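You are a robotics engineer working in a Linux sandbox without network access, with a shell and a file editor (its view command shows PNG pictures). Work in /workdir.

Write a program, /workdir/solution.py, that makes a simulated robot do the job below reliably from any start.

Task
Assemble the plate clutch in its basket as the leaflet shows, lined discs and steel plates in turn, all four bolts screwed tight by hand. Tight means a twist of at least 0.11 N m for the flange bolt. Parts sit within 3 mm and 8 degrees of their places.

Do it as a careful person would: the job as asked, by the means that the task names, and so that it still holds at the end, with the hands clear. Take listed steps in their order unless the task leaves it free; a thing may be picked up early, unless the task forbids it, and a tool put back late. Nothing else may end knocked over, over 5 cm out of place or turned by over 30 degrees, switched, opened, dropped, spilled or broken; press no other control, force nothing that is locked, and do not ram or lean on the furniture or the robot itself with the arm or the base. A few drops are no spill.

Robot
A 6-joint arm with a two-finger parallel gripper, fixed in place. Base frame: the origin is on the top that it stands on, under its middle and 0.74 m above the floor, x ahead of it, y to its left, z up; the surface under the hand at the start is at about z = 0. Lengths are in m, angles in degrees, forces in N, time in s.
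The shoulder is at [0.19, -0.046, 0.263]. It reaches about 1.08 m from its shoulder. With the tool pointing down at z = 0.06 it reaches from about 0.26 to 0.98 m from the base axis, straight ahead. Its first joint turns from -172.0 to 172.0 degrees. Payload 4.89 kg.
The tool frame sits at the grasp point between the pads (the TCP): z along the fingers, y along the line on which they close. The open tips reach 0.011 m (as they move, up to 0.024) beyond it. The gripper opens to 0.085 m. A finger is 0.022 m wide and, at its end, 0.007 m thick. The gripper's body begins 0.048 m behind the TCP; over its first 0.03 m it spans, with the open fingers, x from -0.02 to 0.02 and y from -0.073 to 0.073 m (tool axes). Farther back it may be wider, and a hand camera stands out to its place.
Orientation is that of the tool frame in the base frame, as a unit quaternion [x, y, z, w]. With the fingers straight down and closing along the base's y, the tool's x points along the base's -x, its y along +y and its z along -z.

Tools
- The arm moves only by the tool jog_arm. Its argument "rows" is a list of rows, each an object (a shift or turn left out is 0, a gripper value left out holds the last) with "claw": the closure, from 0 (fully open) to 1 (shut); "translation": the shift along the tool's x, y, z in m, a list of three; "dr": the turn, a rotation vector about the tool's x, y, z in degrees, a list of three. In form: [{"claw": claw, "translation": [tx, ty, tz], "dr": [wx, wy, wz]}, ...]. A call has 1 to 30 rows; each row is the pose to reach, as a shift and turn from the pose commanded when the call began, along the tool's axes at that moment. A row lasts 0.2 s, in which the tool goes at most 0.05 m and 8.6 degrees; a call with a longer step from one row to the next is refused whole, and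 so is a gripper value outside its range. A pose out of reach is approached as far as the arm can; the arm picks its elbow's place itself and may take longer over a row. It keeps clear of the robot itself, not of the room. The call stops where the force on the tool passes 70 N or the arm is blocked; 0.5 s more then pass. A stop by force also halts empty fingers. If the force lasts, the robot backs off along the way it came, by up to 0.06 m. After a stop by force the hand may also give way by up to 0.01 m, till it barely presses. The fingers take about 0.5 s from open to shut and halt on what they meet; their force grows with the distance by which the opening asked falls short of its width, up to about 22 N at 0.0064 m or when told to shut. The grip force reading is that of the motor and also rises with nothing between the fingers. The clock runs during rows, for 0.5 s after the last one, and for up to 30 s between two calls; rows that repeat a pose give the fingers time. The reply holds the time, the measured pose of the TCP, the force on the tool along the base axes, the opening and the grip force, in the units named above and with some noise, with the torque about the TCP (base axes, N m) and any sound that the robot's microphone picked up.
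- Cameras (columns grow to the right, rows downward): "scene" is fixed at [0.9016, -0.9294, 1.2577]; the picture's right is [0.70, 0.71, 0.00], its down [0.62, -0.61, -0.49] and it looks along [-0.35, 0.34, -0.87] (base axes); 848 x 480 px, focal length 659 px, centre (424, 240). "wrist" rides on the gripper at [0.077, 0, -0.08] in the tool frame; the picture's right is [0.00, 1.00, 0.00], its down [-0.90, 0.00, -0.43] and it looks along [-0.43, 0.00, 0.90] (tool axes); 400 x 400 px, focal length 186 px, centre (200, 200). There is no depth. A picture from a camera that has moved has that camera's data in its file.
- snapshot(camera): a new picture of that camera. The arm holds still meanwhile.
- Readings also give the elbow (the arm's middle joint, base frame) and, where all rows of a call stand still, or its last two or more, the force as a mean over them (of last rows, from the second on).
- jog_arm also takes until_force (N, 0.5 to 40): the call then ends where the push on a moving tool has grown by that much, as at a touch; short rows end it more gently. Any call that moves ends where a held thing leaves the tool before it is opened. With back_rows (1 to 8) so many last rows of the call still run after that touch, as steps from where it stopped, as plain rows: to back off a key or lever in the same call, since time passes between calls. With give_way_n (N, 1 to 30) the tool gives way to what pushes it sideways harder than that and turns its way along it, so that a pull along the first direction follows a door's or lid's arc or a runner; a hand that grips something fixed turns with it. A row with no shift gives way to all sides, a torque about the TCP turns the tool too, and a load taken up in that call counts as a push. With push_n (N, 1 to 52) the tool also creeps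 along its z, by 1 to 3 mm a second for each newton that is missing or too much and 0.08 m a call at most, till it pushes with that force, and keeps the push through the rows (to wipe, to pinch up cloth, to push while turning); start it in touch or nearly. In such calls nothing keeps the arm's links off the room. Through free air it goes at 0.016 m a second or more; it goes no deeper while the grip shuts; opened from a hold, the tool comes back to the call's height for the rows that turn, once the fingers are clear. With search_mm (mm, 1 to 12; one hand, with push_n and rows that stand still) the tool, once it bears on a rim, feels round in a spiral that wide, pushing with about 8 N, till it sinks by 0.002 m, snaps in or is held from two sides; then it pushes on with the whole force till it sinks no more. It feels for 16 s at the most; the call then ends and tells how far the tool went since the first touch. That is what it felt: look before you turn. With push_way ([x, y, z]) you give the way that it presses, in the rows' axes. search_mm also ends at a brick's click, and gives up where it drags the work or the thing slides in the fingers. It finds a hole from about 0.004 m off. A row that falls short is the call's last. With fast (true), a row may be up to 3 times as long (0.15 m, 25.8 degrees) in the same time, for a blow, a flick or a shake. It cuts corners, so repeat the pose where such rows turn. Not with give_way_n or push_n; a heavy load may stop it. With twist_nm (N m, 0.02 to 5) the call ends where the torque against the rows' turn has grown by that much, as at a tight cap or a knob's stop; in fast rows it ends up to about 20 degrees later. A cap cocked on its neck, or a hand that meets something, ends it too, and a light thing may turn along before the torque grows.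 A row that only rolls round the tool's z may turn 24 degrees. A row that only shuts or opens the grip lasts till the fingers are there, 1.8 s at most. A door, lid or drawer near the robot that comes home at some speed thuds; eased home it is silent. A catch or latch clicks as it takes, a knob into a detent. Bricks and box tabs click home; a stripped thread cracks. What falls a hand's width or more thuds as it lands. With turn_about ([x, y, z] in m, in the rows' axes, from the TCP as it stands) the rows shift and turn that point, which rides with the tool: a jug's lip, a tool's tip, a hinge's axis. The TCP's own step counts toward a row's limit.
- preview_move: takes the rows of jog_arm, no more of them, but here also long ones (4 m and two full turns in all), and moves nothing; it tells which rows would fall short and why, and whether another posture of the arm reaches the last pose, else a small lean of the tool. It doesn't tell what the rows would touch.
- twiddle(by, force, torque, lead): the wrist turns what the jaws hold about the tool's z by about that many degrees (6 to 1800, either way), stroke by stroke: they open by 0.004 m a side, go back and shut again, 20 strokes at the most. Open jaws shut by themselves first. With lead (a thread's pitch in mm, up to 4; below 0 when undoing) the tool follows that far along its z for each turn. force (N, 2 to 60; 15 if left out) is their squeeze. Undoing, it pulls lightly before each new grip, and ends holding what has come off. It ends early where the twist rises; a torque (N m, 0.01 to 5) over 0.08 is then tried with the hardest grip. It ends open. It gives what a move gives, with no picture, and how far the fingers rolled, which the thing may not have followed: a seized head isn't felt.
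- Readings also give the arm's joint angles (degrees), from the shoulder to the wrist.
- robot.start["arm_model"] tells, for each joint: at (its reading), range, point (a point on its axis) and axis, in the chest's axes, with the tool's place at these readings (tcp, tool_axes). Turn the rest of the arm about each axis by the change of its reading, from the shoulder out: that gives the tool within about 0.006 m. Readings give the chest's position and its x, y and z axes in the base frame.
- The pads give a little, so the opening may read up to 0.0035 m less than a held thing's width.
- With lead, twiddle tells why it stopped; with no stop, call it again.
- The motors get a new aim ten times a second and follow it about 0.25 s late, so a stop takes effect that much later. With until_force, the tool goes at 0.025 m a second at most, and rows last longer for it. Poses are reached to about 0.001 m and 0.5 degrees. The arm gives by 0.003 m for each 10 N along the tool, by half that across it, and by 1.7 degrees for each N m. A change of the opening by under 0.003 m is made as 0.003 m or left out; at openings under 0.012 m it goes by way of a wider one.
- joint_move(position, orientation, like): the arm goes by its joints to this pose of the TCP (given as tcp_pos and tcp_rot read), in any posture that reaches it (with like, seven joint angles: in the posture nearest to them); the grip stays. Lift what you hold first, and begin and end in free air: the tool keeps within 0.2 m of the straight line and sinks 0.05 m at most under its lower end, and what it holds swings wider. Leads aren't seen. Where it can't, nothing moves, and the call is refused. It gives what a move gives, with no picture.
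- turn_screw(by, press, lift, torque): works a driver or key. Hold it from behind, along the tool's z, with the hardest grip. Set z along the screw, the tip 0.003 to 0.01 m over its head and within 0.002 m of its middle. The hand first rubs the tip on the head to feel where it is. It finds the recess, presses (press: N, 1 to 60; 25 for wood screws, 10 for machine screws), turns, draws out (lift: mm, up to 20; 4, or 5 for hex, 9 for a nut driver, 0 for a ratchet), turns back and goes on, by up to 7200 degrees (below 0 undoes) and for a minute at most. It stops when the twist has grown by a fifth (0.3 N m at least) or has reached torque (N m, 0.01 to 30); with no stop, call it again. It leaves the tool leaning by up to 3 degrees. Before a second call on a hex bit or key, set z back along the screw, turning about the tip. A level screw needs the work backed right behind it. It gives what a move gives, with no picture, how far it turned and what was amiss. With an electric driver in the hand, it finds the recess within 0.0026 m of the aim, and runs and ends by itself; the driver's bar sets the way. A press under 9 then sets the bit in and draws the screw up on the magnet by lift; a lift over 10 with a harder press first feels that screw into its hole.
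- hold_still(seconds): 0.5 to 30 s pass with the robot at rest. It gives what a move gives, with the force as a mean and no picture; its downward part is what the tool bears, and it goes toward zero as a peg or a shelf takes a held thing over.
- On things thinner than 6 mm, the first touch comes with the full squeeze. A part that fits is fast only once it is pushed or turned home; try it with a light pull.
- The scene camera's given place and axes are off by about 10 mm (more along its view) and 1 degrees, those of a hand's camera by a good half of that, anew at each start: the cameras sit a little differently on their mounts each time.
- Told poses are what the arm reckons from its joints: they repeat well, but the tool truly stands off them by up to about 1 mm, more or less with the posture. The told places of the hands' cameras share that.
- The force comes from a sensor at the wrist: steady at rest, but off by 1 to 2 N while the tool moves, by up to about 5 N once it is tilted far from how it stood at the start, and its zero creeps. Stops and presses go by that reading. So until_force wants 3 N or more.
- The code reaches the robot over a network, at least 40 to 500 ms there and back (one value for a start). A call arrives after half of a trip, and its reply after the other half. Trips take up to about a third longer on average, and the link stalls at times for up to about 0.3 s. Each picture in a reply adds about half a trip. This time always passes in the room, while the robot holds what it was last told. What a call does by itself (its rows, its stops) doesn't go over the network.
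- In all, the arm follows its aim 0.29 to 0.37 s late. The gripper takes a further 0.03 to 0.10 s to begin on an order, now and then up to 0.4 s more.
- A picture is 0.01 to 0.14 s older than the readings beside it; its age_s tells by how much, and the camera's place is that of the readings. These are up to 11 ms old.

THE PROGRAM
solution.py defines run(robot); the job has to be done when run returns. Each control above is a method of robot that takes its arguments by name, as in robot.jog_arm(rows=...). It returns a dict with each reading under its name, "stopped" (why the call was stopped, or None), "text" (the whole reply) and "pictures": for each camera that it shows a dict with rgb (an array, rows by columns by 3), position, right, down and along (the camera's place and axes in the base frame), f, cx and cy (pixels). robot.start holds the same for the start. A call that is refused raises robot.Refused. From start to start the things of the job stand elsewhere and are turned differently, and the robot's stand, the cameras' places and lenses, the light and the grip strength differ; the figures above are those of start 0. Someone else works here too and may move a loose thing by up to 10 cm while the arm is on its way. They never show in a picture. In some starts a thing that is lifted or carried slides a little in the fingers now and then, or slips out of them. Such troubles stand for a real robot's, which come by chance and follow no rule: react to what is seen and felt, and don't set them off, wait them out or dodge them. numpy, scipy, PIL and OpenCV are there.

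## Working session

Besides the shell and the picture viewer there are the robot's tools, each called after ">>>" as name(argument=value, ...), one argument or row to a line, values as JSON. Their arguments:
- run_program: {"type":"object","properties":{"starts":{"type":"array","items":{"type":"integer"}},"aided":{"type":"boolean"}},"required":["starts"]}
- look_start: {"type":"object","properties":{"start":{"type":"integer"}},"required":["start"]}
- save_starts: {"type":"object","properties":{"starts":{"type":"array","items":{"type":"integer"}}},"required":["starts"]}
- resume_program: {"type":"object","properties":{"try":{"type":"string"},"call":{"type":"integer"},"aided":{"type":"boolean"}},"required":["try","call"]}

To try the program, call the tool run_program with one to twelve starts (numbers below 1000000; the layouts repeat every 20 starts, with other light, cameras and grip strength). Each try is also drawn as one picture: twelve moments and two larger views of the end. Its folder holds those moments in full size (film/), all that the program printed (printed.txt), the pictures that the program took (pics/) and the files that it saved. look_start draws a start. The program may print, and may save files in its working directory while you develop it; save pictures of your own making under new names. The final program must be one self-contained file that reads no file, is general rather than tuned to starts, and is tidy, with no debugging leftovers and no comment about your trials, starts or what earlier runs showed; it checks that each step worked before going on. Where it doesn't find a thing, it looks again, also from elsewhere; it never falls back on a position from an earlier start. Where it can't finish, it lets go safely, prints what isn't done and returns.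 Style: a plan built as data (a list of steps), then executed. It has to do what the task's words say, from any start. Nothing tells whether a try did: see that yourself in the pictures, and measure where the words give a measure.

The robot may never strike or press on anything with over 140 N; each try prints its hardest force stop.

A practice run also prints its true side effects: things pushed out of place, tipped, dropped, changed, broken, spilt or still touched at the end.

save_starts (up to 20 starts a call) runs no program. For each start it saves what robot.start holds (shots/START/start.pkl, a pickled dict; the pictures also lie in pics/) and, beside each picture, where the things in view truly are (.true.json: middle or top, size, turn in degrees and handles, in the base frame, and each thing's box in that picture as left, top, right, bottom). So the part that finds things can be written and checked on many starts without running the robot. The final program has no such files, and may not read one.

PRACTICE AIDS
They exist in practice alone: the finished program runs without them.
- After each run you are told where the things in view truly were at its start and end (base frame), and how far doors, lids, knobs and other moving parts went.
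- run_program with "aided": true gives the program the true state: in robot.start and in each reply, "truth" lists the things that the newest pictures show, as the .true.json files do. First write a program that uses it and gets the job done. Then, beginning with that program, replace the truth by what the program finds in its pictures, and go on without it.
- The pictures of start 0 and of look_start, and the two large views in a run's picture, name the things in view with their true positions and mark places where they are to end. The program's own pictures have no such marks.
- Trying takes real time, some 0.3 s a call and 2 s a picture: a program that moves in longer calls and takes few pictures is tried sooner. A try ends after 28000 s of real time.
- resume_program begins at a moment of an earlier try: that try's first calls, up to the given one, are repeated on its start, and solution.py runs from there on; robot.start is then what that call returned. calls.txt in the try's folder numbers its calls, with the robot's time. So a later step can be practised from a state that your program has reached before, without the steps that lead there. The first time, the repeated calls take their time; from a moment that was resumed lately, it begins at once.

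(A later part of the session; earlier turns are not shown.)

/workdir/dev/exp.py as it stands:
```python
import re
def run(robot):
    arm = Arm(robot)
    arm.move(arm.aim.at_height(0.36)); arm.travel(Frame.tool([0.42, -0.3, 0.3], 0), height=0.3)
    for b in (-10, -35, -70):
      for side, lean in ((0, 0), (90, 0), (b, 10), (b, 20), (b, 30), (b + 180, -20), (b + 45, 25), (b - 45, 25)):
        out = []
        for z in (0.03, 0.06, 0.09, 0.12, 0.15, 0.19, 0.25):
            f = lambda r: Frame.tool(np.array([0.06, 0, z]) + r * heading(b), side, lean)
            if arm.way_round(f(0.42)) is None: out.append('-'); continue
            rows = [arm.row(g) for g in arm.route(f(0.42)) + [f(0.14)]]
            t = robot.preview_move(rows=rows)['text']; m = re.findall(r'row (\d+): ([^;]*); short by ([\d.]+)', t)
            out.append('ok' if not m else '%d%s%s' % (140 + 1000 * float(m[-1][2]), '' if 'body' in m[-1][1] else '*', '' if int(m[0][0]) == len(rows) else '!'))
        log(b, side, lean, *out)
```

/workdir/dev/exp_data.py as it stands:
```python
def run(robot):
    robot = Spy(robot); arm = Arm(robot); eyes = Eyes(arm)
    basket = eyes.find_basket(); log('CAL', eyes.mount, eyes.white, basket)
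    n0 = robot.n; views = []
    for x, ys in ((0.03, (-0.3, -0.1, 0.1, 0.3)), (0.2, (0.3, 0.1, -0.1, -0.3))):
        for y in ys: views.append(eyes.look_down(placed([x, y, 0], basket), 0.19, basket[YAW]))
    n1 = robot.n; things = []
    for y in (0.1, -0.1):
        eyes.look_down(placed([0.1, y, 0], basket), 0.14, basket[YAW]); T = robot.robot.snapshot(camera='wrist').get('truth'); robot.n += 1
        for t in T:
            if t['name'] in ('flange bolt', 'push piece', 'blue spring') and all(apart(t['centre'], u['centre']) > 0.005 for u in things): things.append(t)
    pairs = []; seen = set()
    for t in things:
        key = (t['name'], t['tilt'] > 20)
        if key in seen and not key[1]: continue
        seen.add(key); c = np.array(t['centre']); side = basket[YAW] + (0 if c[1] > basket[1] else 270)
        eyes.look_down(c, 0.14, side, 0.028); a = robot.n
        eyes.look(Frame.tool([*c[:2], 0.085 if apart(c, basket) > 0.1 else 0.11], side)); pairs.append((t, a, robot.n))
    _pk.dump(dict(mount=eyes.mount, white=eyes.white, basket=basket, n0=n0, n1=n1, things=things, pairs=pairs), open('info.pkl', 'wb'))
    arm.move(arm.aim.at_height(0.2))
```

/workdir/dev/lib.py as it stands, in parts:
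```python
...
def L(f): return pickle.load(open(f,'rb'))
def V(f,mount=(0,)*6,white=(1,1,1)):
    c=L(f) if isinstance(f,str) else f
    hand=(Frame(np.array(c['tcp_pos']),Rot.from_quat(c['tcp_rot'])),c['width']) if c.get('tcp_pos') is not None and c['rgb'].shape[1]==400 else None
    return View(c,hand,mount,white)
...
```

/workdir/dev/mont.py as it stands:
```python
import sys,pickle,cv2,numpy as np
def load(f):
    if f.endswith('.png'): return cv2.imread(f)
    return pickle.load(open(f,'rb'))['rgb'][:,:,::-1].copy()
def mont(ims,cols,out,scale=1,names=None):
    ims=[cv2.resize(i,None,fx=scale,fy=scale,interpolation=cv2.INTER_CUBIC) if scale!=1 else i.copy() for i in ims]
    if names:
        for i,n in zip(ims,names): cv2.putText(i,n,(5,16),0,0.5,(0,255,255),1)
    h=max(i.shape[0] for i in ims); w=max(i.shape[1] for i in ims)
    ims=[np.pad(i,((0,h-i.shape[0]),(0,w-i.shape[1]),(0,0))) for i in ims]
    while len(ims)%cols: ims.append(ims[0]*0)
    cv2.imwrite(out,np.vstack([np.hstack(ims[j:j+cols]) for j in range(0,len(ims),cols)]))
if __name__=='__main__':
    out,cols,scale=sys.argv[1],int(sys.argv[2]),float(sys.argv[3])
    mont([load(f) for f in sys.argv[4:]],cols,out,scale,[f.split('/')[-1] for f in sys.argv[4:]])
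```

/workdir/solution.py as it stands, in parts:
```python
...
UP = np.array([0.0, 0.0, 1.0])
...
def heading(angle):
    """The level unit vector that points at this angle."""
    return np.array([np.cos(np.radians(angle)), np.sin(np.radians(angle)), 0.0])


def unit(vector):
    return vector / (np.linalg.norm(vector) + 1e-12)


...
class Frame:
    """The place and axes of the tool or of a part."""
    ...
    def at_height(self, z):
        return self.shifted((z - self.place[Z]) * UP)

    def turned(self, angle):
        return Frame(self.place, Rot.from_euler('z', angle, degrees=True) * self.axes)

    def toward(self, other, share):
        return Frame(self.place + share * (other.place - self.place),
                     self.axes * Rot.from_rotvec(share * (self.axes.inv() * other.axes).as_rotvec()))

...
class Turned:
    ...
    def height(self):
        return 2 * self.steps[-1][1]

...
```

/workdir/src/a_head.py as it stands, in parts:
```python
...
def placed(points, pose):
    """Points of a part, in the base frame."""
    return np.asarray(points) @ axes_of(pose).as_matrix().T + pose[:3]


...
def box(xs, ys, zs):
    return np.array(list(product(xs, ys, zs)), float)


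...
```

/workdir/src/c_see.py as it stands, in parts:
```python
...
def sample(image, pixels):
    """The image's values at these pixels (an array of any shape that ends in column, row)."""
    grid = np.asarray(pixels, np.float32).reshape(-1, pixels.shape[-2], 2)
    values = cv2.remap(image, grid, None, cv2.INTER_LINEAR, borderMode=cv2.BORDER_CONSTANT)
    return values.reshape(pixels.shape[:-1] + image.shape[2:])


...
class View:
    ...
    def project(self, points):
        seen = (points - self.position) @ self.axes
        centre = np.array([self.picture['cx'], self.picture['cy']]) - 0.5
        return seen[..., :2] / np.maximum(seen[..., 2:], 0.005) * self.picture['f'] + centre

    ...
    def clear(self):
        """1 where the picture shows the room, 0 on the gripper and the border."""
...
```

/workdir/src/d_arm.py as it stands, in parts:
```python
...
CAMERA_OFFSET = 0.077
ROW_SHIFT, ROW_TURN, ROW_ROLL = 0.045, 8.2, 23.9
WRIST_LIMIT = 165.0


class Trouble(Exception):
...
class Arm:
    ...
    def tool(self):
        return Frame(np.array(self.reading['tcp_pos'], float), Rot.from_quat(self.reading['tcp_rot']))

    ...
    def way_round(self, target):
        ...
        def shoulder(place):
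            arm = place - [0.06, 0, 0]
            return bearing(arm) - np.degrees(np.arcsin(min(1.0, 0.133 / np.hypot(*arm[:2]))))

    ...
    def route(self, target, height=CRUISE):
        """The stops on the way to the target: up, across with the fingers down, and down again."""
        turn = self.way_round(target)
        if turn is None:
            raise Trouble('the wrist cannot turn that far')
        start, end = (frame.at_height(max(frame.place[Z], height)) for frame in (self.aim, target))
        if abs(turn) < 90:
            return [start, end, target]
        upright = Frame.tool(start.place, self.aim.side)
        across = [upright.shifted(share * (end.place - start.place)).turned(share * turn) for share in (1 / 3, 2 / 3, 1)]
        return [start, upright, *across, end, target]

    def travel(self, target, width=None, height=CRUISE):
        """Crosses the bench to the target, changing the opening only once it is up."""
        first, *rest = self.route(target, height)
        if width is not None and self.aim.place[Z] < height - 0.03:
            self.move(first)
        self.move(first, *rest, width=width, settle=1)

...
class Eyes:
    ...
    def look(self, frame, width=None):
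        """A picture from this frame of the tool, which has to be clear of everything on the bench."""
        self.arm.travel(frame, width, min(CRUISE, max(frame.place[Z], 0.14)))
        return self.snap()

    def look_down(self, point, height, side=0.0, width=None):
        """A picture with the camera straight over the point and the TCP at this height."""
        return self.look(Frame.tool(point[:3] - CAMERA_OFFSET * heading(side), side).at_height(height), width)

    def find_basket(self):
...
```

```bash
cd /workdir; python3 - <<'E'
s=open('src/d_arm.py').read()
a=s.index("        if abs(turn) < 90:"); b=s.index("    def travel(")
s=s[:a]+'''        shares = np.linspace(0, 1, 2 + int(abs(turn) / 60))
        return [start.toward(end.turned(-turn), share).turned(share * turn) for share in shares] + [target]

'''+s[b:]
s=s.replace('up, across with the fingers down, and down again','up, across and down again')
s=s.replace('''        """A picture with the camera straight over the point and the TCP at this height."""
        return self.look(Frame.tool(point[:3] - CAMERA_OFFSET * heading(side), side).at_height(height), width)
''','''        """A picture with the camera as nearly over the point as the arm can get, and the TCP at this height."""
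        out = (point[:3] - CAMERA_OFFSET * heading(side) - COLUMN) * [1, 1, 0]
        place = COLUMN + unit(out) * max(np.linalg.norm(out), 0.265) + height * UP
        return self.look(Frame.tool(place, side), width)
''')
s=s.replace("arm = place - [0.06, 0, 0]","arm = place - COLUMN")
s=s.replace("WRIST_LIMIT = 165.0\n","WRIST_LIMIT = 165.0\nCOLUMN = np.array([0.06, 0.0, 0.0])     # on the axis of the first joint\n")
open('src/d_arm.py','w').write(s)
E
cp dev/exp_data.py dev/exp.py; cat src/[a-d]_*.py dev/wrap.py dev/exp.py > solution.py; python3 -c "import solution"
```

```text
(no output)
```

>>> run_program(
  starts=[117],
  aided=true,
)

```text
start 117: the program ran to its end; ended at 82 s after 51 calls; force stops 0; side effects: none; picture: runs/020_start117/film.png
truly, at the start (base frame, m): centre washer middle [0.447, -0.38, 0.021], turned 90.0 degrees; splined centre middle [0.437, -0.475, 0.032], turned -3.0 degrees; lined disc middle [0.237, -0.626, 0.026], turned 90.0 degrees; toothed steel plate middle [0.237, -0.204, 0.025], turned 90.0 degrees; lined disc middle [0.237, -0.77, 0.026], turned 90.0 degrees; toothed steel plate middle [0.237, -0.06, 0.025], turned 90.0 degrees; lined disc middle [0.407, -0.626, 0.026], turned 90.0 degrees; toothed steel plate middle [0.407, -0.204, 0.025], turned 90.0 degrees; lined disc middle [0.407, -0.77, 0.026], turned 90.0 degrees; push piece middle [0.38, -0.355, 0.03], turned -70.0 degrees; spring cover middle [0.407, -0.06, 0.027], turned 90.0 degrees; blue spring middle [0.324, -0.525, 0.027], turned 90.0 degrees; blue spring middle [0.276, -0.525, 0.027], turned 90.0 degrees; blue spring middle [0.161, -0.532, 0.027], turned -24.0 degrees; blue spring middle [0.344, -0.426, 0.027],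 turned -80.0 degrees; flange bolt middle [0.344, -0.305, 0.026], turned 90.0 degrees
truly, at the end (base frame, m): centre washer middle [0.447, -0.38, 0.021], turned 90.0 degrees; splined centre middle [0.437, -0.475, 0.032], turned -3.0 degrees; lined disc middle [0.237, -0.626, 0.026], turned 90.0 degrees; toothed steel plate middle [0.237, -0.204, 0.025], turned 90.0 degrees; lined disc middle [0.237, -0.77, 0.026], turned 90.0 degrees; toothed steel plate middle [0.237, -0.06, 0.025], turned 90.0 degrees; lined disc middle [0.407, -0.626, 0.026], turned 90.0 degrees; toothed steel plate middle [0.407, -0.204, 0.025], turned 90.0 degrees; lined disc middle [0.407, -0.77, 0.026], turned 90.0 degrees; push piece middle [0.38, -0.355, 0.03], turned -70.0 degrees; spring cover middle [0.407, -0.06, 0.027], turned 90.0 degrees; blue spring middle [0.324, -0.525, 0.027], turned 90.0 degrees; blue spring middle [0.276, -0.525, 0.027], turned 90.0 degrees; blue spring middle [0.161, -0.532, 0.027], turned -24.0 degrees; blue spring middle [0.344, -0.426, 0.027], turned -80.0 degrees; flange bolt middle [0.344, -0.305, 0.026], turned 90.0 degrees
```

```bash
cd /workdir; grep -v SNAP runs/020_start117/log.txt | cut -c1-60 | tail -n +9
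```

```text
13 t25 10 [ 200.5 -715.3  190.1] s0 j90 F [0.2, 0.0, -0.3] T
15 t28 6 [ 200.2 -515.   190. ] s0 j91 F [0.1, 0.1, -0.7] Tz
17 t30 6 [ 199.5 -314.8  189.7] s0 j91 F [-0.2, -0.4, -0.4] 
19 t32 5 [ 263.5 -168.7  189.2] s0 j110 F [-0.1, -0.4, 0.0] 
21 t34 4 [ 369.4 -115.   189.7] s0 j136 F [0.1, -0.1, -0.6] 
23 t37 6 [ 369.2 -315.   189.8] s0 j117 F [0.0, -0.1, -0.2] 
25 t40 6 [ 370.  -515.2  190.4] s0 j108 F [0.2, 0.1, 0.0] Tz
27 t42 6 [ 369.7 -714.5  189.6] s0 j103 F [-0.2, 0.3, -0.4] 
29 t46 11 [ 269.7 -315.5  139.5] s0 j103 F [0.5, -0.3, -0.2]
32 t48 6 [ 270.1 -515.6  139.6] s0 j98 F [0.0, 0.0, 0.0] Tz 
35 t51 5 [ 303.1 -354.9  140.2] s0 j106 F [0.0, -0.5, -0.3] 
37 t54 6 [ 380.3 -354.6   85.2] s0 j116 F [-0.1, 0.0, 0.4] T
39 t56 2 [ 380.1 -354.7  140.1] s0 j116 F [0.4, 0.0, -0.3] T
40 t61 22 [ 344.4 -413.9  140.3] s170 j-61 F [-0.1, -0.1, -0
41 t64 14 [ 324.5 -448.   140.2] s-90 j-164 F [0.1, -0.2, -0
43 t67 6 [ 324.2 -524.3   85. ] s-90 j-166 F [0.3, -0.1, 0.2
45 t69 2 [ 324.2 -525.1  140.4] s-90 j-166 F [0.3, -0.4, 0.0
46 t74 22 [ 288.1 -387.3  139.9] s100 j3 F [0.2, -0.1, -0.5]
47 t78 14 [ 267.  -304.8  140.1] s0 j103 F [0.4, 0.2, 0.0] T
49 t80 6 [ 344.2 -304.9   85.5] s0 j114 F [0.1, -0.2, 0.1] T
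51 t82 3 [ 344.1 -304.8  199.9] s0 j114 F [0.1, 0.0, -0.4] T
```

```bash
cd /workdir; sed -i 's/(0 if c\[1\] > basket\[1\] else 270)/0/' dev/exp.py; cat src/[a-d]_*.py dev/wrap.py dev/exp.py > solution.py
```

```text
(no output)
```

>>> run_program(
  starts=[100,101,102,103,108,110,112,116,119],
  aided=true,
)

```text
start 100: the program ran to its end; ended at 70 s after 49 calls; force stops 0; side effects: none; picture: runs/021_start100/film.png
truly, at the start (base frame, m): centre washer middle [0.547, -0.33, 0.021], turned 90.0 degrees; splined centre middle [0.517, -0.435, 0.032], turned 90.0 degrees; lined disc middle [0.337, -0.576, 0.026], turned 90.0 degrees; toothed steel plate middle [0.337, -0.154, 0.025], turned 90.0 degrees; lined disc middle [0.337, -0.72, 0.026], turned 90.0 degrees; toothed steel plate middle [0.337, -0.01, 0.025], turned 90.0 degrees; lined disc middle [0.507, -0.576, 0.026], turned 90.0 degrees; toothed steel plate middle [0.507, -0.154, 0.025], turned 90.0 degrees; lined disc middle [0.507, -0.72, 0.026], turned 90.0 degrees; push piece middle [0.591, -0.274, 0.03], turned -41.0 degrees; spring cover middle [0.507, -0.01, 0.027], turned 90.0 degrees; blue spring middle [0.424, -0.475, 0.027], turned 90.0 degrees; blue spring middle [0.376, -0.475, 0.027], turned 90.0 degrees; blue spring middle [0.328, -0.475, 0.027], turned 90.0 degrees; blue spring middle [0.262, -0.474, 0.027], turned -6.0 degrees; flange bolt middle [0.466, -0.286, 0.022], turned -96.0 degrees
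truly, at the end (base frame, m): centre washer middle [0.547, -0.33, 0.021], turned 90.0 degrees; splined centre middle [0.517, -0.435, 0.032], turned 90.0 degrees; lined disc middle [0.337, -0.576, 0.026], turned 90.0 degrees; toothed steel plate middle [0.337, -0.154, 0.025], turned 90.0 degrees; lined disc middle [0.337, -0.72, 0.026], turned 90.0 degrees; toothed steel plate middle [0.337, -0.01, 0.025], turned 90.0 degrees; lined disc middle [0.507, -0.576, 0.026], turned 90.0 degrees; toothed steel plate middle [0.507, -0.154, 0.025], turned 90.0 degrees; lined disc middle [0.507, -0.72, 0.026], turned 90.0 degrees; push piece middle [0.591, -0.274, 0.03], turned -41.0 degrees; spring cover middle [0.507, -0.01, 0.027], turned 90.0 degrees; blue spring middle [0.424, -0.475, 0.027], turned 90.0 degrees; blue spring middle [0.376, -0.475, 0.027], turned 90.0 degrees; blue spring middle [0.328, -0.475, 0.027], turned 90.0 degrees; blue spring middle [0.262, -0.474, 0.027], turned -6.0 degrees; flange bolt middle [0.466, -0.286, 0.022], turned -96.0 degrees

start 101: the program ran to its end; ended at 56 s after 49 calls; force stops 0; side effects: none; picture: runs/021_start101/film.png
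truly, at the start (base frame, m): centre washer middle [0.497, -0.38, 0.021], turned 90.0 degrees; splined centre middle [0.467, -0.485, 0.032], turned 90.0 degrees; lined disc middle [0.287, -0.626, 0.026], turned 90.0 degrees; toothed steel plate middle [0.287, -0.204, 0.025], turned 90.0 degrees; lined disc middle [0.287, -0.77, 0.026], turned 90.0 degrees; toothed steel plate middle [0.287, -0.06, 0.025], turned 90.0 degrees; lined disc middle [0.457, -0.626, 0.026], turned 90.0 degrees; toothed steel plate middle [0.457, -0.204, 0.025], turned 90.0 degrees; lined disc middle [0.457, -0.77, 0.026], turned 90.0 degrees; push piece middle [0.445, -0.341, 0.03], turned 142.0 degrees; spring cover middle [0.457, -0.06, 0.027], turned 90.0 degrees; blue spring middle [0.374, -0.525, 0.027], turned 90.0 degrees; blue spring middle [0.316, -0.534, 0.027], turned -163.0 degrees; blue spring middle [0.278, -0.525, 0.027], turned 90.0 degrees; blue spring middle [0.238, -0.537, 0.027], turned 143.0 degrees; flange bolt middle [0.399, -0.343, 0.022], turned -62.0 degrees
truly, at the end (base frame, m): centre washer middle [0.497, -0.38, 0.021], turned 90.0 degrees; splined centre middle [0.467, -0.485, 0.032], turned 90.0 degrees; lined disc middle [0.287, -0.626, 0.026], turned 90.0 degrees; toothed steel plate middle [0.287, -0.204, 0.025], turned 90.0 degrees; lined disc middle [0.287, -0.77, 0.026], turned 90.0 degrees; toothed steel plate middle [0.287, -0.06, 0.025], turned 90.0 degrees; lined disc middle [0.457, -0.626, 0.026], turned 90.0 degrees; toothed steel plate middle [0.457, -0.204, 0.025], turned 90.0 degrees; lined disc middle [0.457, -0.77, 0.026], turned 90.0 degrees; push piece middle [0.445, -0.341, 0.03], turned 142.0 degrees; spring cover middle [0.457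, -0.06, 0.027], turned 90.0 degrees; blue spring middle [0.374, -0.525, 0.027], turned 90.0 degrees; blue spring middle [0.316, -0.534, 0.027], turned -163.0 degrees; blue spring middle [0.278, -0.525, 0.027], turned 90.0 degrees; blue spring middle [0.238, -0.537, 0.027], turned 143.0 degrees; flange bolt middle [0.399, -0.343, 0.022], turned -62.0 degrees

start 102: the program ran to its end; ended at 66 s after 49 calls; force stops 0; side effects: none; picture: runs/021_start102/film.png
truly, at the start (base frame, m): centre washer middle [0.497, -0.38, 0.021], turned 90.0 degrees; splined centre middle [0.467, -0.485, 0.032], turned 90.0 degrees; lined disc middle [0.287, -0.626, 0.026], turned 90.0 degrees; toothed steel plate middle [0.287, -0.204, 0.025], turned 90.0 degrees; lined disc middle [0.287, -0.77, 0.026], turned 90.0 degrees; toothed steel plate middle [0.287, -0.06, 0.025], turned 90.0 degrees; lined disc middle [0.457, -0.626, 0.026], turned 90.0 degrees; toothed steel plate middle [0.457, -0.204, 0.025], turned 90.0 degrees; lined disc middle [0.457, -0.77, 0.026], turned 90.0 degrees; push piece middle [0.448, -0.365, 0.03], turned 19.0 degrees; spring cover middle [0.457, -0.06, 0.027], turned 90.0 degrees; blue spring middle [0.374, -0.525, 0.027], turned 90.0 degrees; blue spring middle [0.326, -0.525, 0.027], turned 90.0 degrees; blue spring middle [0.278, -0.525, 0.027], turned 90.0 degrees; blue spring middle [0.23, -0.525, 0.027], turned 90.0 degrees; flange bolt middle [0.439, -0.307, 0.022], turned -168.0 degrees
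truly, at the end (base frame, m): centre washer middle [0.497, -0.38, 0.021], turned 90.0 degrees; splined centre middle [0.467, -0.485, 0.032], turned 90.0 degrees; lined disc middle [0.287, -0.626, 0.026], turned 90.0 degrees; toothed steel plate middle [0.287, -0.204, 0.025], turned 90.0 degrees; lined disc middle [0.287, -0.77, 0.026], turned 90.0 degrees; toothed steel plate middle [0.287, -0.06, 0.025], turned 90.0 degrees; lined disc middle [0.457, -0.626, 0.026], turned 90.0 degrees; toothed steel plate middle [0.457, -0.204, 0.025], turned 90.0 degrees; lined disc middle [0.457, -0.77, 0.026], turned 90.0 degrees; push piece middle [0.402, -0.332, 0.02], turned 67.0 degrees; spring cover middle [0.457, -0.06, 0.027], turned 90.0 degrees; blue spring middle [0.374, -0.525, 0.027], turned 90.0 degrees; blue spring middle [0.326, -0.525, 0.027], turned 90.0 degrees; blue spring middle [0.278, -0.525, 0.027], turned 90.0 degrees; blue spring middle [0.23, -0.525, 0.027], turned 90.0 degrees; flange bolt middle [0.439, -0.312, 0.022], turned -112.0 degrees

start 103: the program ran to its end; ended at 68 s after 49 calls; force stops 0; side effects: none; picture: runs/021_start103/film.png
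truly, at the start (base frame, m): centre washer middle [0.497, -0.38, 0.021], turned 90.0 degrees; splined centre middle [0.467, -0.485, 0.032], turned 90.0 degrees; lined disc middle [0.287, -0.626, 0.026], turned 90.0 degrees; toothed steel plate middle [0.287, -0.204, 0.025], turned 90.0 degrees; lined disc middle [0.287, -0.77, 0.026], turned 90.0 degrees; toothed steel plate middle [0.287, -0.06, 0.025], turned 90.0 degrees; lined disc middle [0.457, -0.626, 0.026], turned 90.0 degrees; toothed steel plate middle [0.457, -0.204, 0.025], turned 90.0 degrees; lined disc middle [0.457, -0.77, 0.026], turned 90.0 degrees; push piece middle [0.45, -0.323, 0.03], turned -86.0 degrees; spring cover middle [0.457, -0.06, 0.027], turned 90.0 degrees; blue spring middle [0.374, -0.525, 0.027], turned 90.0 degrees; blue spring middle [0.414, -0.346, 0.027], turned 90.0 degrees; blue spring middle [0.278, -0.525, 0.027], turned 90.0 degrees; blue spring middle [0.341, -0.533, 0.027], turned -45.0 degrees; flange bolt middle [0.403, -0.381, 0.022], turned 26.0 degrees
truly, at the end (base frame, m): centre washer middle [0.497, -0.38, 0.021], turned 90.0 degrees; splined centre middle [0.467, -0.485, 0.032], turned 90.0 degrees; lined disc middle [0.287, -0.626, 0.026], turned 90.0 degrees; toothed steel plate middle [0.287, -0.204, 0.025], turned 90.0 degrees; lined disc middle [0.287, -0.77, 0.026], turned 90.0 degrees; toothed steel plate middle [0.287, -0.06, 0.025], turned 90.0 degrees; lined disc middle [0.457, -0.626, 0.026], turned 90.0 degrees; toothed steel plate middle [0.457, -0.204, 0.025], turned 90.0 degrees; lined disc middle [0.457, -0.77, 0.026], turned 90.0 degrees; push piece middle [0.441, -0.292, 0.02], turned 106.0 degrees; spring cover middle [0.457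, -0.06, 0.027], turned 90.0 degrees; blue spring middle [0.374, -0.525, 0.027], turned 90.0 degrees; blue spring middle [0.414, -0.346, 0.027], turned 90.0 degrees; blue spring middle [0.278, -0.525, 0.027], turned 90.0 degrees; blue spring middle [0.341, -0.533, 0.027], turned -45.0 degrees; flange bolt middle [0.402, -0.375, 0.022], turned 83.0 degrees

start 108: the program ran to its end; ended at 58 s after 49 calls; force stops 0; side effects: none; picture: runs/021_start108/film.png
truly, at the start (base frame, m): centre washer middle [0.547, -0.38, 0.021], turned 90.0 degrees; splined centre middle [0.547, -0.478, 0.032], turned 180.0 degrees; lined disc middle [0.337, -0.626, 0.026], turned 90.0 degrees; toothed steel plate middle [0.337, -0.204, 0.025], turned 90.0 degrees; lined disc middle [0.337, -0.77, 0.026], turned 90.0 degrees; toothed steel plate middle [0.337, -0.06, 0.025], turned 90.0 degrees; lined disc middle [0.507, -0.626, 0.026], turned 90.0 degrees; toothed steel plate middle [0.507, -0.204, 0.025], turned 90.0 degrees; lined disc middle [0.507, -0.77, 0.026], turned 90.0 degrees; push piece middle [0.585, -0.331, 0.03], turned 62.0 degrees; spring cover middle [0.507, -0.06, 0.027], turned 90.0 degrees; blue spring middle [0.424, -0.525, 0.027], turned 90.0 degrees; blue spring middle [0.476, -0.35, 0.027], turned -51.0 degrees; blue spring middle [0.328, -0.525, 0.027], turned 90.0 degrees; blue spring middle [0.28, -0.525, 0.027], turned 90.0 degrees; flange bolt middle [0.458, -0.392, 0.022], turned 74.0 degrees
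truly, at the end (base frame, m): centre washer middle [0.547, -0.38, 0.021], turned 90.0 degrees; splined centre middle [0.547, -0.478, 0.032], turned 180.0 degrees; lined disc middle [0.337, -0.626, 0.026], turned 90.0 degrees; toothed steel plate middle [0.337, -0.204, 0.025], turned 90.0 degrees; lined disc middle [0.337, -0.77, 0.026], turned 90.0 degrees; toothed steel plate middle [0.337, -0.06, 0.025], turned 90.0 degrees; lined disc middle [0.507, -0.626, 0.026], turned 90.0 degrees; toothed steel plate middle [0.507, -0.204, 0.025], turned 90.0 degrees; lined disc middle [0.507, -0.77, 0.026], turned 90.0 degrees; push piece middle [0.585, -0.331, 0.03], turned 62.0 degrees; spring cover middle [0.507, -0.06, 0.027], turned 90.0 degrees; blue spring middle [0.424, -0.525, 0.027], turned 90.0 degrees; blue spring middle [0.476, -0.35, 0.027], turned -51.0 degrees; blue spring middle [0.328, -0.525, 0.027], turned 90.0 degrees; blue spring middle [0.28, -0.525, 0.027], turned 90.0 degrees; flange bolt middle [0.458, -0.392, 0.022], turned 74.0 degrees

start 110: the program ran to its end; ended at 68 s after 54 calls; force stops 0; side effects: none; picture: runs/021_start110/film.png
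truly, at the start (base frame, m): centre washer middle [0.497, -0.38, 0.021], turned 90.0 degrees; splined centre middle [0.467, -0.485, 0.032], turned 90.0 degrees; lined disc middle [0.287, -0.626, 0.026], turned 90.0 degrees; toothed steel plate middle [0.287, -0.204, 0.025], turned 90.0 degrees; lined disc middle [0.287, -0.77, 0.026], turned 90.0 degrees; toothed steel plate middle [0.287, -0.06, 0.025], turned 90.0 degrees; lined disc middle [0.457, -0.626, 0.026], turned 90.0 degrees; toothed steel plate middle [0.457, -0.204, 0.025], turned 90.0 degrees; lined disc middle [0.457, -0.77, 0.026], turned 90.0 degrees; push piece middle [0.443, -0.332, 0.03], turned -21.0 degrees; spring cover middle [0.457, -0.06, 0.027], turned 90.0 degrees; blue spring middle [0.427, -0.391, 0.027], turned 122.0 degrees; blue spring middle [0.566, -0.397, 0.008], turned -89.0 degrees; blue spring middle [0.297, -0.535, 0.027], turned -133.0 degrees; blue spring middle [0.355, -0.518, 0.027], turned 142.0 degrees; flange bolt middle [0.394, -0.305, 0.026], turned 90.0 degrees
truly, at the end (base frame, m): centre washer middle [0.497, -0.38, 0.021], turned 90.0 degrees; splined centre middle [0.467, -0.485, 0.032], turned 90.0 degrees; lined disc middle [0.287, -0.626, 0.026], turned 90.0 degrees; toothed steel plate middle [0.287, -0.204, 0.025], turned 90.0 degrees; lined disc middle [0.287, -0.77, 0.026], turned 90.0 degrees; toothed steel plate middle [0.287, -0.06, 0.025], turned 90.0 degrees; lined disc middle [0.457, -0.626, 0.026], turned 90.0 degrees; toothed steel plate middle [0.457, -0.204, 0.025], turned 90.0 degrees; lined disc middle [0.457, -0.77, 0.026], turned 90.0 degrees; push piece middle [0.443, -0.332, 0.03], turned -21.0 degrees; spring cover middle [0.457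, -0.06, 0.027], turned 90.0 degrees; blue spring middle [0.427, -0.391, 0.027], turned 122.0 degrees; blue spring middle [0.566, -0.397, 0.008], turned -89.0 degrees; blue spring middle [0.297, -0.535, 0.027], turned -133.0 degrees; blue spring middle [0.355, -0.518, 0.027], turned 142.0 degrees; flange bolt middle [0.394, -0.305, 0.026], turned 90.0 degrees

start 112: the program ran to its end; ended at 61 s after 49 calls; force stops 0; side effects: none; picture: runs/021_start112/film.png
truly, at the start (base frame, m): centre washer middle [0.497, -0.38, 0.021], turned 90.0 degrees; splined centre middle [0.467, -0.485, 0.032], turned 90.0 degrees; lined disc middle [0.287, -0.626, 0.026], turned 90.0 degrees; toothed steel plate middle [0.287, -0.204, 0.025], turned 90.0 degrees; lined disc middle [0.287, -0.77, 0.026], turned 90.0 degrees; toothed steel plate middle [0.287, -0.06, 0.025], turned 90.0 degrees; lined disc middle [0.457, -0.626, 0.026], turned 90.0 degrees; toothed steel plate middle [0.457, -0.204, 0.025], turned 90.0 degrees; lined disc middle [0.457, -0.77, 0.026], turned 90.0 degrees; push piece middle [0.491, -0.338, 0.03], turned -14.0 degrees; spring cover middle [0.457, -0.06, 0.027], turned 90.0 degrees; blue spring middle [0.43, -0.349, 0.027], turned 92.0 degrees; blue spring middle [0.373, -0.526, 0.027], turned -123.0 degrees; blue spring middle [0.278, -0.525, 0.027], turned 90.0 degrees; blue spring middle [0.23, -0.525, 0.027], turned 90.0 degrees; flange bolt middle [0.41, -0.398, 0.022], turned 124.0 degrees
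truly, at the end (base frame, m): centre washer middle [0.497, -0.38, 0.021], turned 90.0 degrees; splined centre middle [0.467, -0.485, 0.032], turned 90.0 degrees; lined disc middle [0.287, -0.626, 0.026], turned 90.0 degrees; toothed steel plate middle [0.287, -0.204, 0.025], turned 90.0 degrees; lined disc middle [0.287, -0.77, 0.026], turned 90.0 degrees; toothed steel plate middle [0.287, -0.06, 0.025], turned 90.0 degrees; lined disc middle [0.457, -0.626, 0.026], turned 90.0 degrees; toothed steel plate middle [0.457, -0.204, 0.025], turned 90.0 degrees; lined disc middle [0.457, -0.77, 0.026], turned 90.0 degrees; push piece middle [0.491, -0.338, 0.03], turned -14.0 degrees; spring cover middle [0.457, -0.06, 0.027], turned 90.0 degrees; blue spring middle [0.43, -0.349, 0.027], turned 92.0 degrees; blue spring middle [0.373, -0.526, 0.027], turned -123.0 degrees; blue spring middle [0.278, -0.525, 0.027], turned 90.0 degrees; blue spring middle [0.23, -0.525, 0.027], turned 90.0 degrees; flange bolt middle [0.41, -0.398, 0.022], turned 124.0 degrees

start 116: the program ran to its end; ended at 59 s after 49 calls; force stops 0; side effects: none; picture: runs/021_start116/film.png
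truly, at the start (base frame, m): centre washer middle [0.547, -0.33, 0.021], turned 90.0 degrees; splined centre middle [0.517, -0.435, 0.032], turned 90.0 degrees; lined disc middle [0.337, -0.576, 0.026], turned 90.0 degrees; toothed steel plate middle [0.337, -0.154, 0.025], turned 90.0 degrees; lined disc middle [0.337, -0.72, 0.026], turned 90.0 degrees; toothed steel plate middle [0.337, -0.01, 0.025], turned 90.0 degrees; lined disc middle [0.507, -0.576, 0.026], turned 90.0 degrees; toothed steel plate middle [0.507, -0.154, 0.025], turned 90.0 degrees; lined disc middle [0.507, -0.72, 0.026], turned 90.0 degrees; push piece middle [0.535, -0.286, 0.03], turned -165.0 degrees; spring cover middle [0.507, -0.01, 0.027], turned 90.0 degrees; blue spring middle [0.395, -0.481, 0.027], turned -102.0 degrees; blue spring middle [0.485, -0.343, 0.027], turned 171.0 degrees; blue spring middle [0.447, -0.346, 0.027], turned 165.0 degrees; blue spring middle [0.28, -0.475, 0.027], turned 90.0 degrees; flange bolt middle [0.495, -0.306, 0.022], turned -44.0 degrees
truly, at the end (base frame, m): centre washer middle [0.547, -0.33, 0.021], turned 90.0 degrees; splined centre middle [0.517, -0.435, 0.032], turned 90.0 degrees; lined disc middle [0.337, -0.576, 0.026], turned 90.0 degrees; toothed steel plate middle [0.337, -0.154, 0.025], turned 90.0 degrees; lined disc middle [0.337, -0.72, 0.026], turned 90.0 degrees; toothed steel plate middle [0.337, -0.01, 0.025], turned 90.0 degrees; lined disc middle [0.507, -0.576, 0.026], turned 90.0 degrees; toothed steel plate middle [0.507, -0.154, 0.025], turned 90.0 degrees; lined disc middle [0.507, -0.72, 0.026], turned 90.0 degrees; push piece middle [0.535, -0.286, 0.03], turned -165.0 degrees; spring cover middle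 [0.507, -0.01, 0.027], turned 90.0 degrees; blue spring middle [0.395, -0.481, 0.027], turned -102.0 degrees; blue spring middle [0.485, -0.343, 0.027], turned 171.0 degrees; blue spring middle [0.447, -0.346, 0.027], turned 165.0 degrees; blue spring middle [0.28, -0.475, 0.027], turned 90.0 degrees; flange bolt middle [0.495, -0.306, 0.022], turned -44.0 degrees

start 119: the program ran to its end; ended at 58 s after 49 calls; force stops 0; side effects: none; picture: runs/021_start119/film.png
truly, at the start (base frame, m): centre washer middle [0.447, -0.38, 0.021], turned 90.0 degrees; splined centre middle [0.417, -0.485, 0.032], turned 90.0 degrees; lined disc middle [0.237, -0.626, 0.026], turned 90.0 degrees; toothed steel plate middle [0.237, -0.204, 0.025], turned 90.0 degrees; lined disc middle [0.237, -0.77, 0.026], turned 90.0 degrees; toothed steel plate middle [0.237, -0.06, 0.025], turned 90.0 degrees; lined disc middle [0.407, -0.626, 0.026], turned 90.0 degrees; toothed steel plate middle [0.407, -0.204, 0.025], turned 90.0 degrees; lined disc middle [0.407, -0.77, 0.026], turned 90.0 degrees; push piece middle [0.398, -0.307, 0.03], turned -110.0 degrees; spring cover middle [0.407, -0.06, 0.027], turned 90.0 degrees; blue spring middle [0.324, -0.525, 0.027], turned 90.0 degrees; blue spring middle [0.377, -0.343, 0.027], turned 147.0 degrees; blue spring middle [0.287, -0.519, 0.027], turned 32.0 degrees; blue spring middle [0.18, -0.525, 0.027], turned 90.0 degrees; flange bolt middle [0.373, -0.396, 0.022], turned 100.0 degrees
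truly, at the end (base frame, m): centre washer middle [0.447, -0.38, 0.021], turned 90.0 degrees; splined centre middle [0.417, -0.485, 0.032], turned 90.0 degrees; lined disc middle [0.237, -0.626, 0.026], turned 90.0 degrees; toothed steel plate middle [0.237, -0.204, 0.025], turned 90.0 degrees; lined disc middle [0.237, -0.77, 0.026], turned 90.0 degrees; toothed steel plate middle [0.237, -0.06, 0.025], turned 90.0 degrees; lined disc middle [0.407, -0.626, 0.026], turned 90.0 degrees; toothed steel plate middle [0.407, -0.204, 0.025], turned 90.0 degrees; lined disc middle [0.407, -0.77, 0.026], turned 90.0 degrees; push piece middle [0.459, -0.274, 0.02], turned -31.0 degrees; spring cover middle [0.407, -0.06, 0.027], turned 90.0 degrees; blue spring middle [0.324, -0.525, 0.027], turned 90.0 degrees; blue spring middle [0.377, -0.343, 0.027], turned 147.0 degrees; blue spring middle [0.287, -0.519, 0.027], turned 32.0 degrees; blue spring middle [0.18, -0.525, 0.027], turned 90.0 degrees; flange bolt middle [0.368, -0.396, 0.022], turned 157.0 degrees
```

```bash
cd /workdir; grep CAL runs/02[01]_start1??/log.txt
```

```text
runs/020_start117/log.txt:CAL [-0.0042 -0.0034  0.0045  0.0003 -0.0003  0.0043] [1.0211 0.9763 1.0026] [ 0.2466 -0.4151  0.      0.1238  0.      0.    ]
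runs/021_start100/log.txt:CAL [-0.0029 -0.0016  0.0006  0.0054 -0.003   0.0044] [0.9942 0.9862 1.0197] [ 0.3475 -0.3655  0.     -0.1558  0.      0.    ]
runs/021_start101/log.txt:CAL [ 0.0004 -0.0023 -0.0095 -0.0061  0.0036 -0.0101] [0.989  0.9893 1.0217] [ 0.2972 -0.4152  0.     -0.0009  0.      0.    ]
runs/021_start102/log.txt:CAL [-0.002   0.0058  0.0059  0.0101  0.0012  0.0065] [1.0266 0.9928 0.9806] [ 0.2977 -0.4144  0.      0.1327  0.      0.    ]
runs/021_start103/log.txt:CAL [ 0.0012 -0.0023  0.0004  0.0115 -0.0134  0.006 ] [1.0637 0.9752 0.9611] [ 0.2961 -0.4155  0.     -0.478   0.      0.    ]
runs/021_start108/log.txt:CAL [ 0.0016  0.0096 -0.0144  0.005   0.0051 -0.0002] [1.0048 0.9845 1.0107] [ 0.3463 -0.4146  0.      0.0646  0.      0.    ]
runs/021_start110/log.txt:CAL [ 0.0017  0.0077  0.0014  0.0131 -0.0005  0.0075] [1.0321 0.9908 0.9771] [ 0.2968 -0.4153  0.     -0.0207  0.      0.    ]
runs/021_start112/log.txt:CAL [ 0.0041 -0.001   0.0104 -0.0017  0.0073 -0.0019] [0.9885 0.9923 1.0192] [ 0.2972 -0.415   0.     -0.2247  0.      0.    ]
runs/021_start116/log.txt:CAL [ 0.0024  0.0034 -0.0031 -0.0061 -0.0072 -0.0046] [0.9786 1.0132 1.0081] [ 0.3469 -0.3653  0.      0.1876  0.      0.    ]
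runs/021_start119/log.txt:CAL [-0.0012  0.0049  0.0074  0.0086 -0.0016  0.0012] [0.9716 0.9904 1.038 ] [ 0.2468 -0.4144  0.     -0.1827  0.      0.    ]
```

```bash
cd /workdir; cat > dev/t2.py <<'E'
from lib import *
ims=[]
for s in (102,103,119):
    d=glob.glob(f'runs/021_start{s}')[0]; I=L(d+'/info.pkl'); prev={}
    for f in sorted(glob.glob(d+'/p*.pkl')):
        c=L(f); o=[]
        for t in c['truth']:
            if t['name'] in('push piece','flange bolt'):
                k=(t['name'][0],tuple(np.round(np.array(t['centre'])*1000).astype(int).tolist()),t['yaw'],t['tilt'])
                if k not in prev: o.append(k); prev[k]=1
        if o: print(s,f[-7:],np.round(c['tcp_pos'],3),o)
    for t,a,b in I['pairs']:
        if t['name']!='blue spring':
            for n in (a,b): ims.append(L(d+f'/p{n:03d}.pkl')['rgb'][40:330,55:345,::-1].copy())
mont(ims,6,'v/a.png',0.9)
E
python3 dev/t2.py
```

```text
102 004.pkl [ 0.326 -0.416  0.21 ] [('p', (448, -365, 30), 19.0, 0), ('f', (439, -307, 22), -168.0, 100)]
102 038.pkl [ 0.447 -0.364  0.085] [('p', (402, -332, 20), 67.0, 103), ('f', (439, -312, 22), -112.0, 107)]
103 004.pkl [ 0.342 -0.416  0.209] [('p', (450, -323, 30), -86.0, 0), ('f', (403, -381, 22), 26.0, 100)]
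103 038.pkl [ 0.45  -0.323  0.085] [('p', (441, -292, 20), 106.0, 103), ('f', (402, -375, 22), 83.0, 107)]
119 004.pkl [ 0.278 -0.432  0.21 ] [('p', (398, -307, 30), -110.0, 0), ('f', (373, -396, 22), 100.0, 100)]
119 038.pkl [ 0.398 -0.307  0.085] [('p', (459, -274, 20), -31.0, 103), ('f', (368, -396, 22), 157.0, 107)]
```

View /workdir/v/a.png

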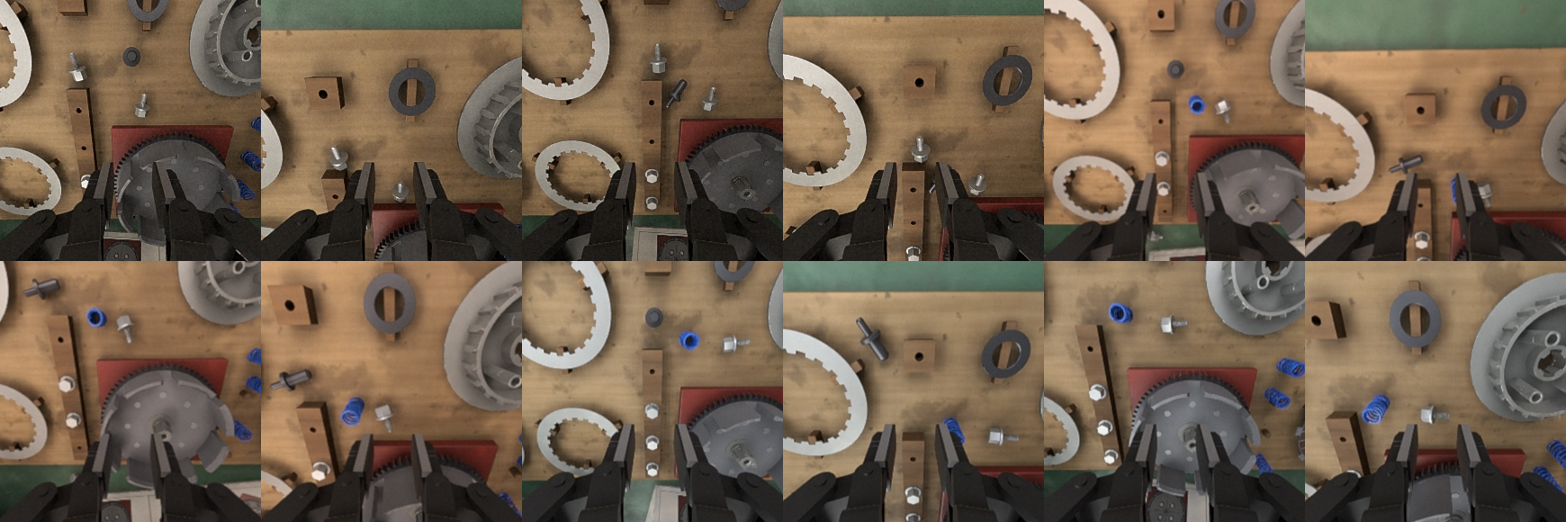

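```bash
cd /workdir; cat >> dev/lib.py <<'E'
RUNS=sorted(glob.glob('/workdir/runs/02[01]_start1??'))
def RV(d,n,I=None):
    I=I or L(d+'/info.pkl'); return V(d+f'/p{n:03d}.pkl',I['mount'],I['white'])
def survey_views(d):
    I=L(d+'/info.pkl'); ns=[int(f[-7:-4]) for f in sorted(glob.glob(d+'/p[0-9]*.pkl'))]
    return I,[RV(d,n,I) for n in ns if I['n0']<n<=I['n1']]
E
cat > dev/t2.py <<'E'
from lib import *
ims=[]
for d in RUNS[1::3]+RUNS[6:7]:
    I,vs=survey_views(d)
    for v in (vs[2],vs[5]):
        c=v.colours; ims.append(np.clip(v.rgb,0,255).astype(np.uint8)[:,:,::-1])
        ims.append((np.dstack([np.maximum(c['blue'],c['grey']),c['grey'],c['grey']])*255*(0.3+0.7*v.clear[...,None])).astype(np.uint8))
mont(ims,4,'v/a.png',1)
E
python3 dev/t2.py
```

```text
(no output)
```

View /workdir/v/a.png

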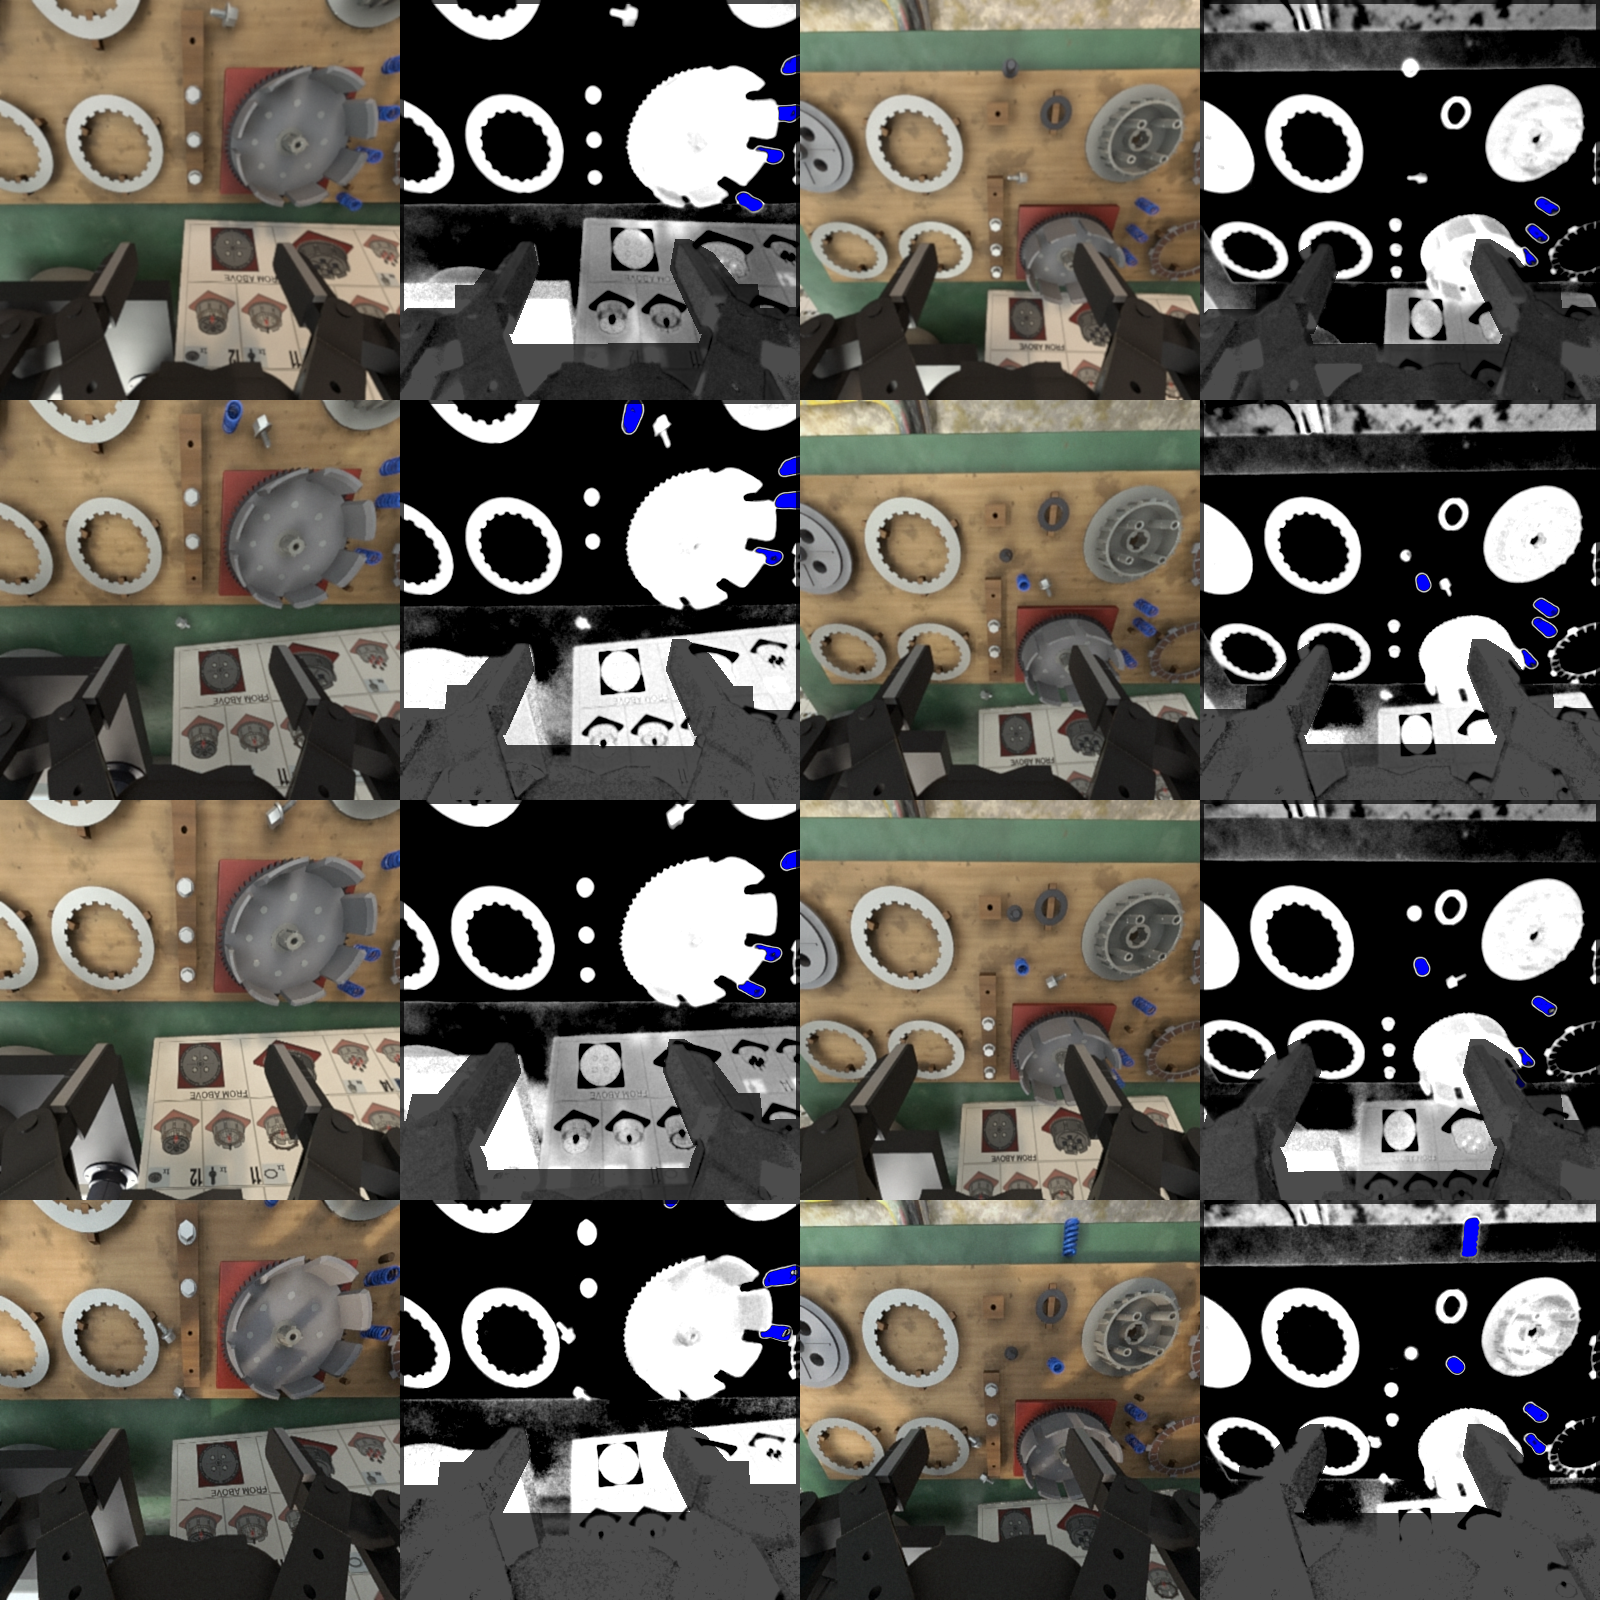

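```bash
cd /workdir; cat > dev/t2.py <<'E'
from lib import *
def ortho(vs,b,xs,ys,z,st):
    g=box(np.arange(*xs,st),np.arange(*ys,st),(z,)); n=len(np.arange(*xs,st)); P=placed(g,b).reshape(n,-1,3)
    best=np.full(P.shape[:2],-1.0); out=np.zeros(P.shape[:2]+(3,),np.float32)
    for v in vs:
        px=v.project(P); d=v.position-P; q=d[...,2]/np.linalg.norm(d,axis=-1)**2*d[...,2]/np.linalg.norm(d,axis=-1)*(sample(v.clear,px)>0.99)
        m=q>best; out[m]=sample(v.rgb,px)[m]; best=np.maximum(best,q)
    return np.clip(out*1.3,0,255).astype(np.uint8)[:,:,::-1].copy()
d=RUNS[8]; I=L(d+'/info.pkl'); print(d); vs=[RV(d,int(f[-7:-4]),I) for f in sorted(glob.glob(d+'/p[0-9]*.pkl'))]
st=0.0004; xs=(-0.12,0.28); ys=(-0.3,0.3)
im=ortho(vs,I['basket']*[1,1,1,0,0,0],xs,ys,0.024,st)
P=lambda x,y:(int(round((y-ys[0])/st)),int(round((x-xs[0])/st)))
def rect(x0,x1,y0,y1): cv2.rectangle(im,P(x0,y0),P(x1,y1),(0,255,255),1)
rect(-0.0725,0.0725,-0.0725,0.0725); rect(-0.067,0.119,0.099,0.121); rect(0.188,0.212,0.093,0.117); rect(0.176,0.224,0.031,0.039)
for c in ((-0.01,-0.211),(0.16,-0.211),(-0.01,0.211),(0.16,0.211)):
    for a in (60,180,300):
        q=np.array([[0.041,-0.005],[0.066,-0.005],[0.066,0.005],[0.041,0.005]])@Rot.from_euler('z',a,degrees=True).as_matrix()[:2,:2].T+c
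        cv2.polylines(im,[np.array([P(*p) for p in q])],True,(0,255,255),1)
for x in (-0.067,-0.019,0.029,0.077): cv2.circle(im,P(x,-0.11),10,(0,255,255),1)
cv2.imwrite('v/a.png',im)
E
python3 dev/t2.py
```

```text
/workdir/runs/021_start116
```

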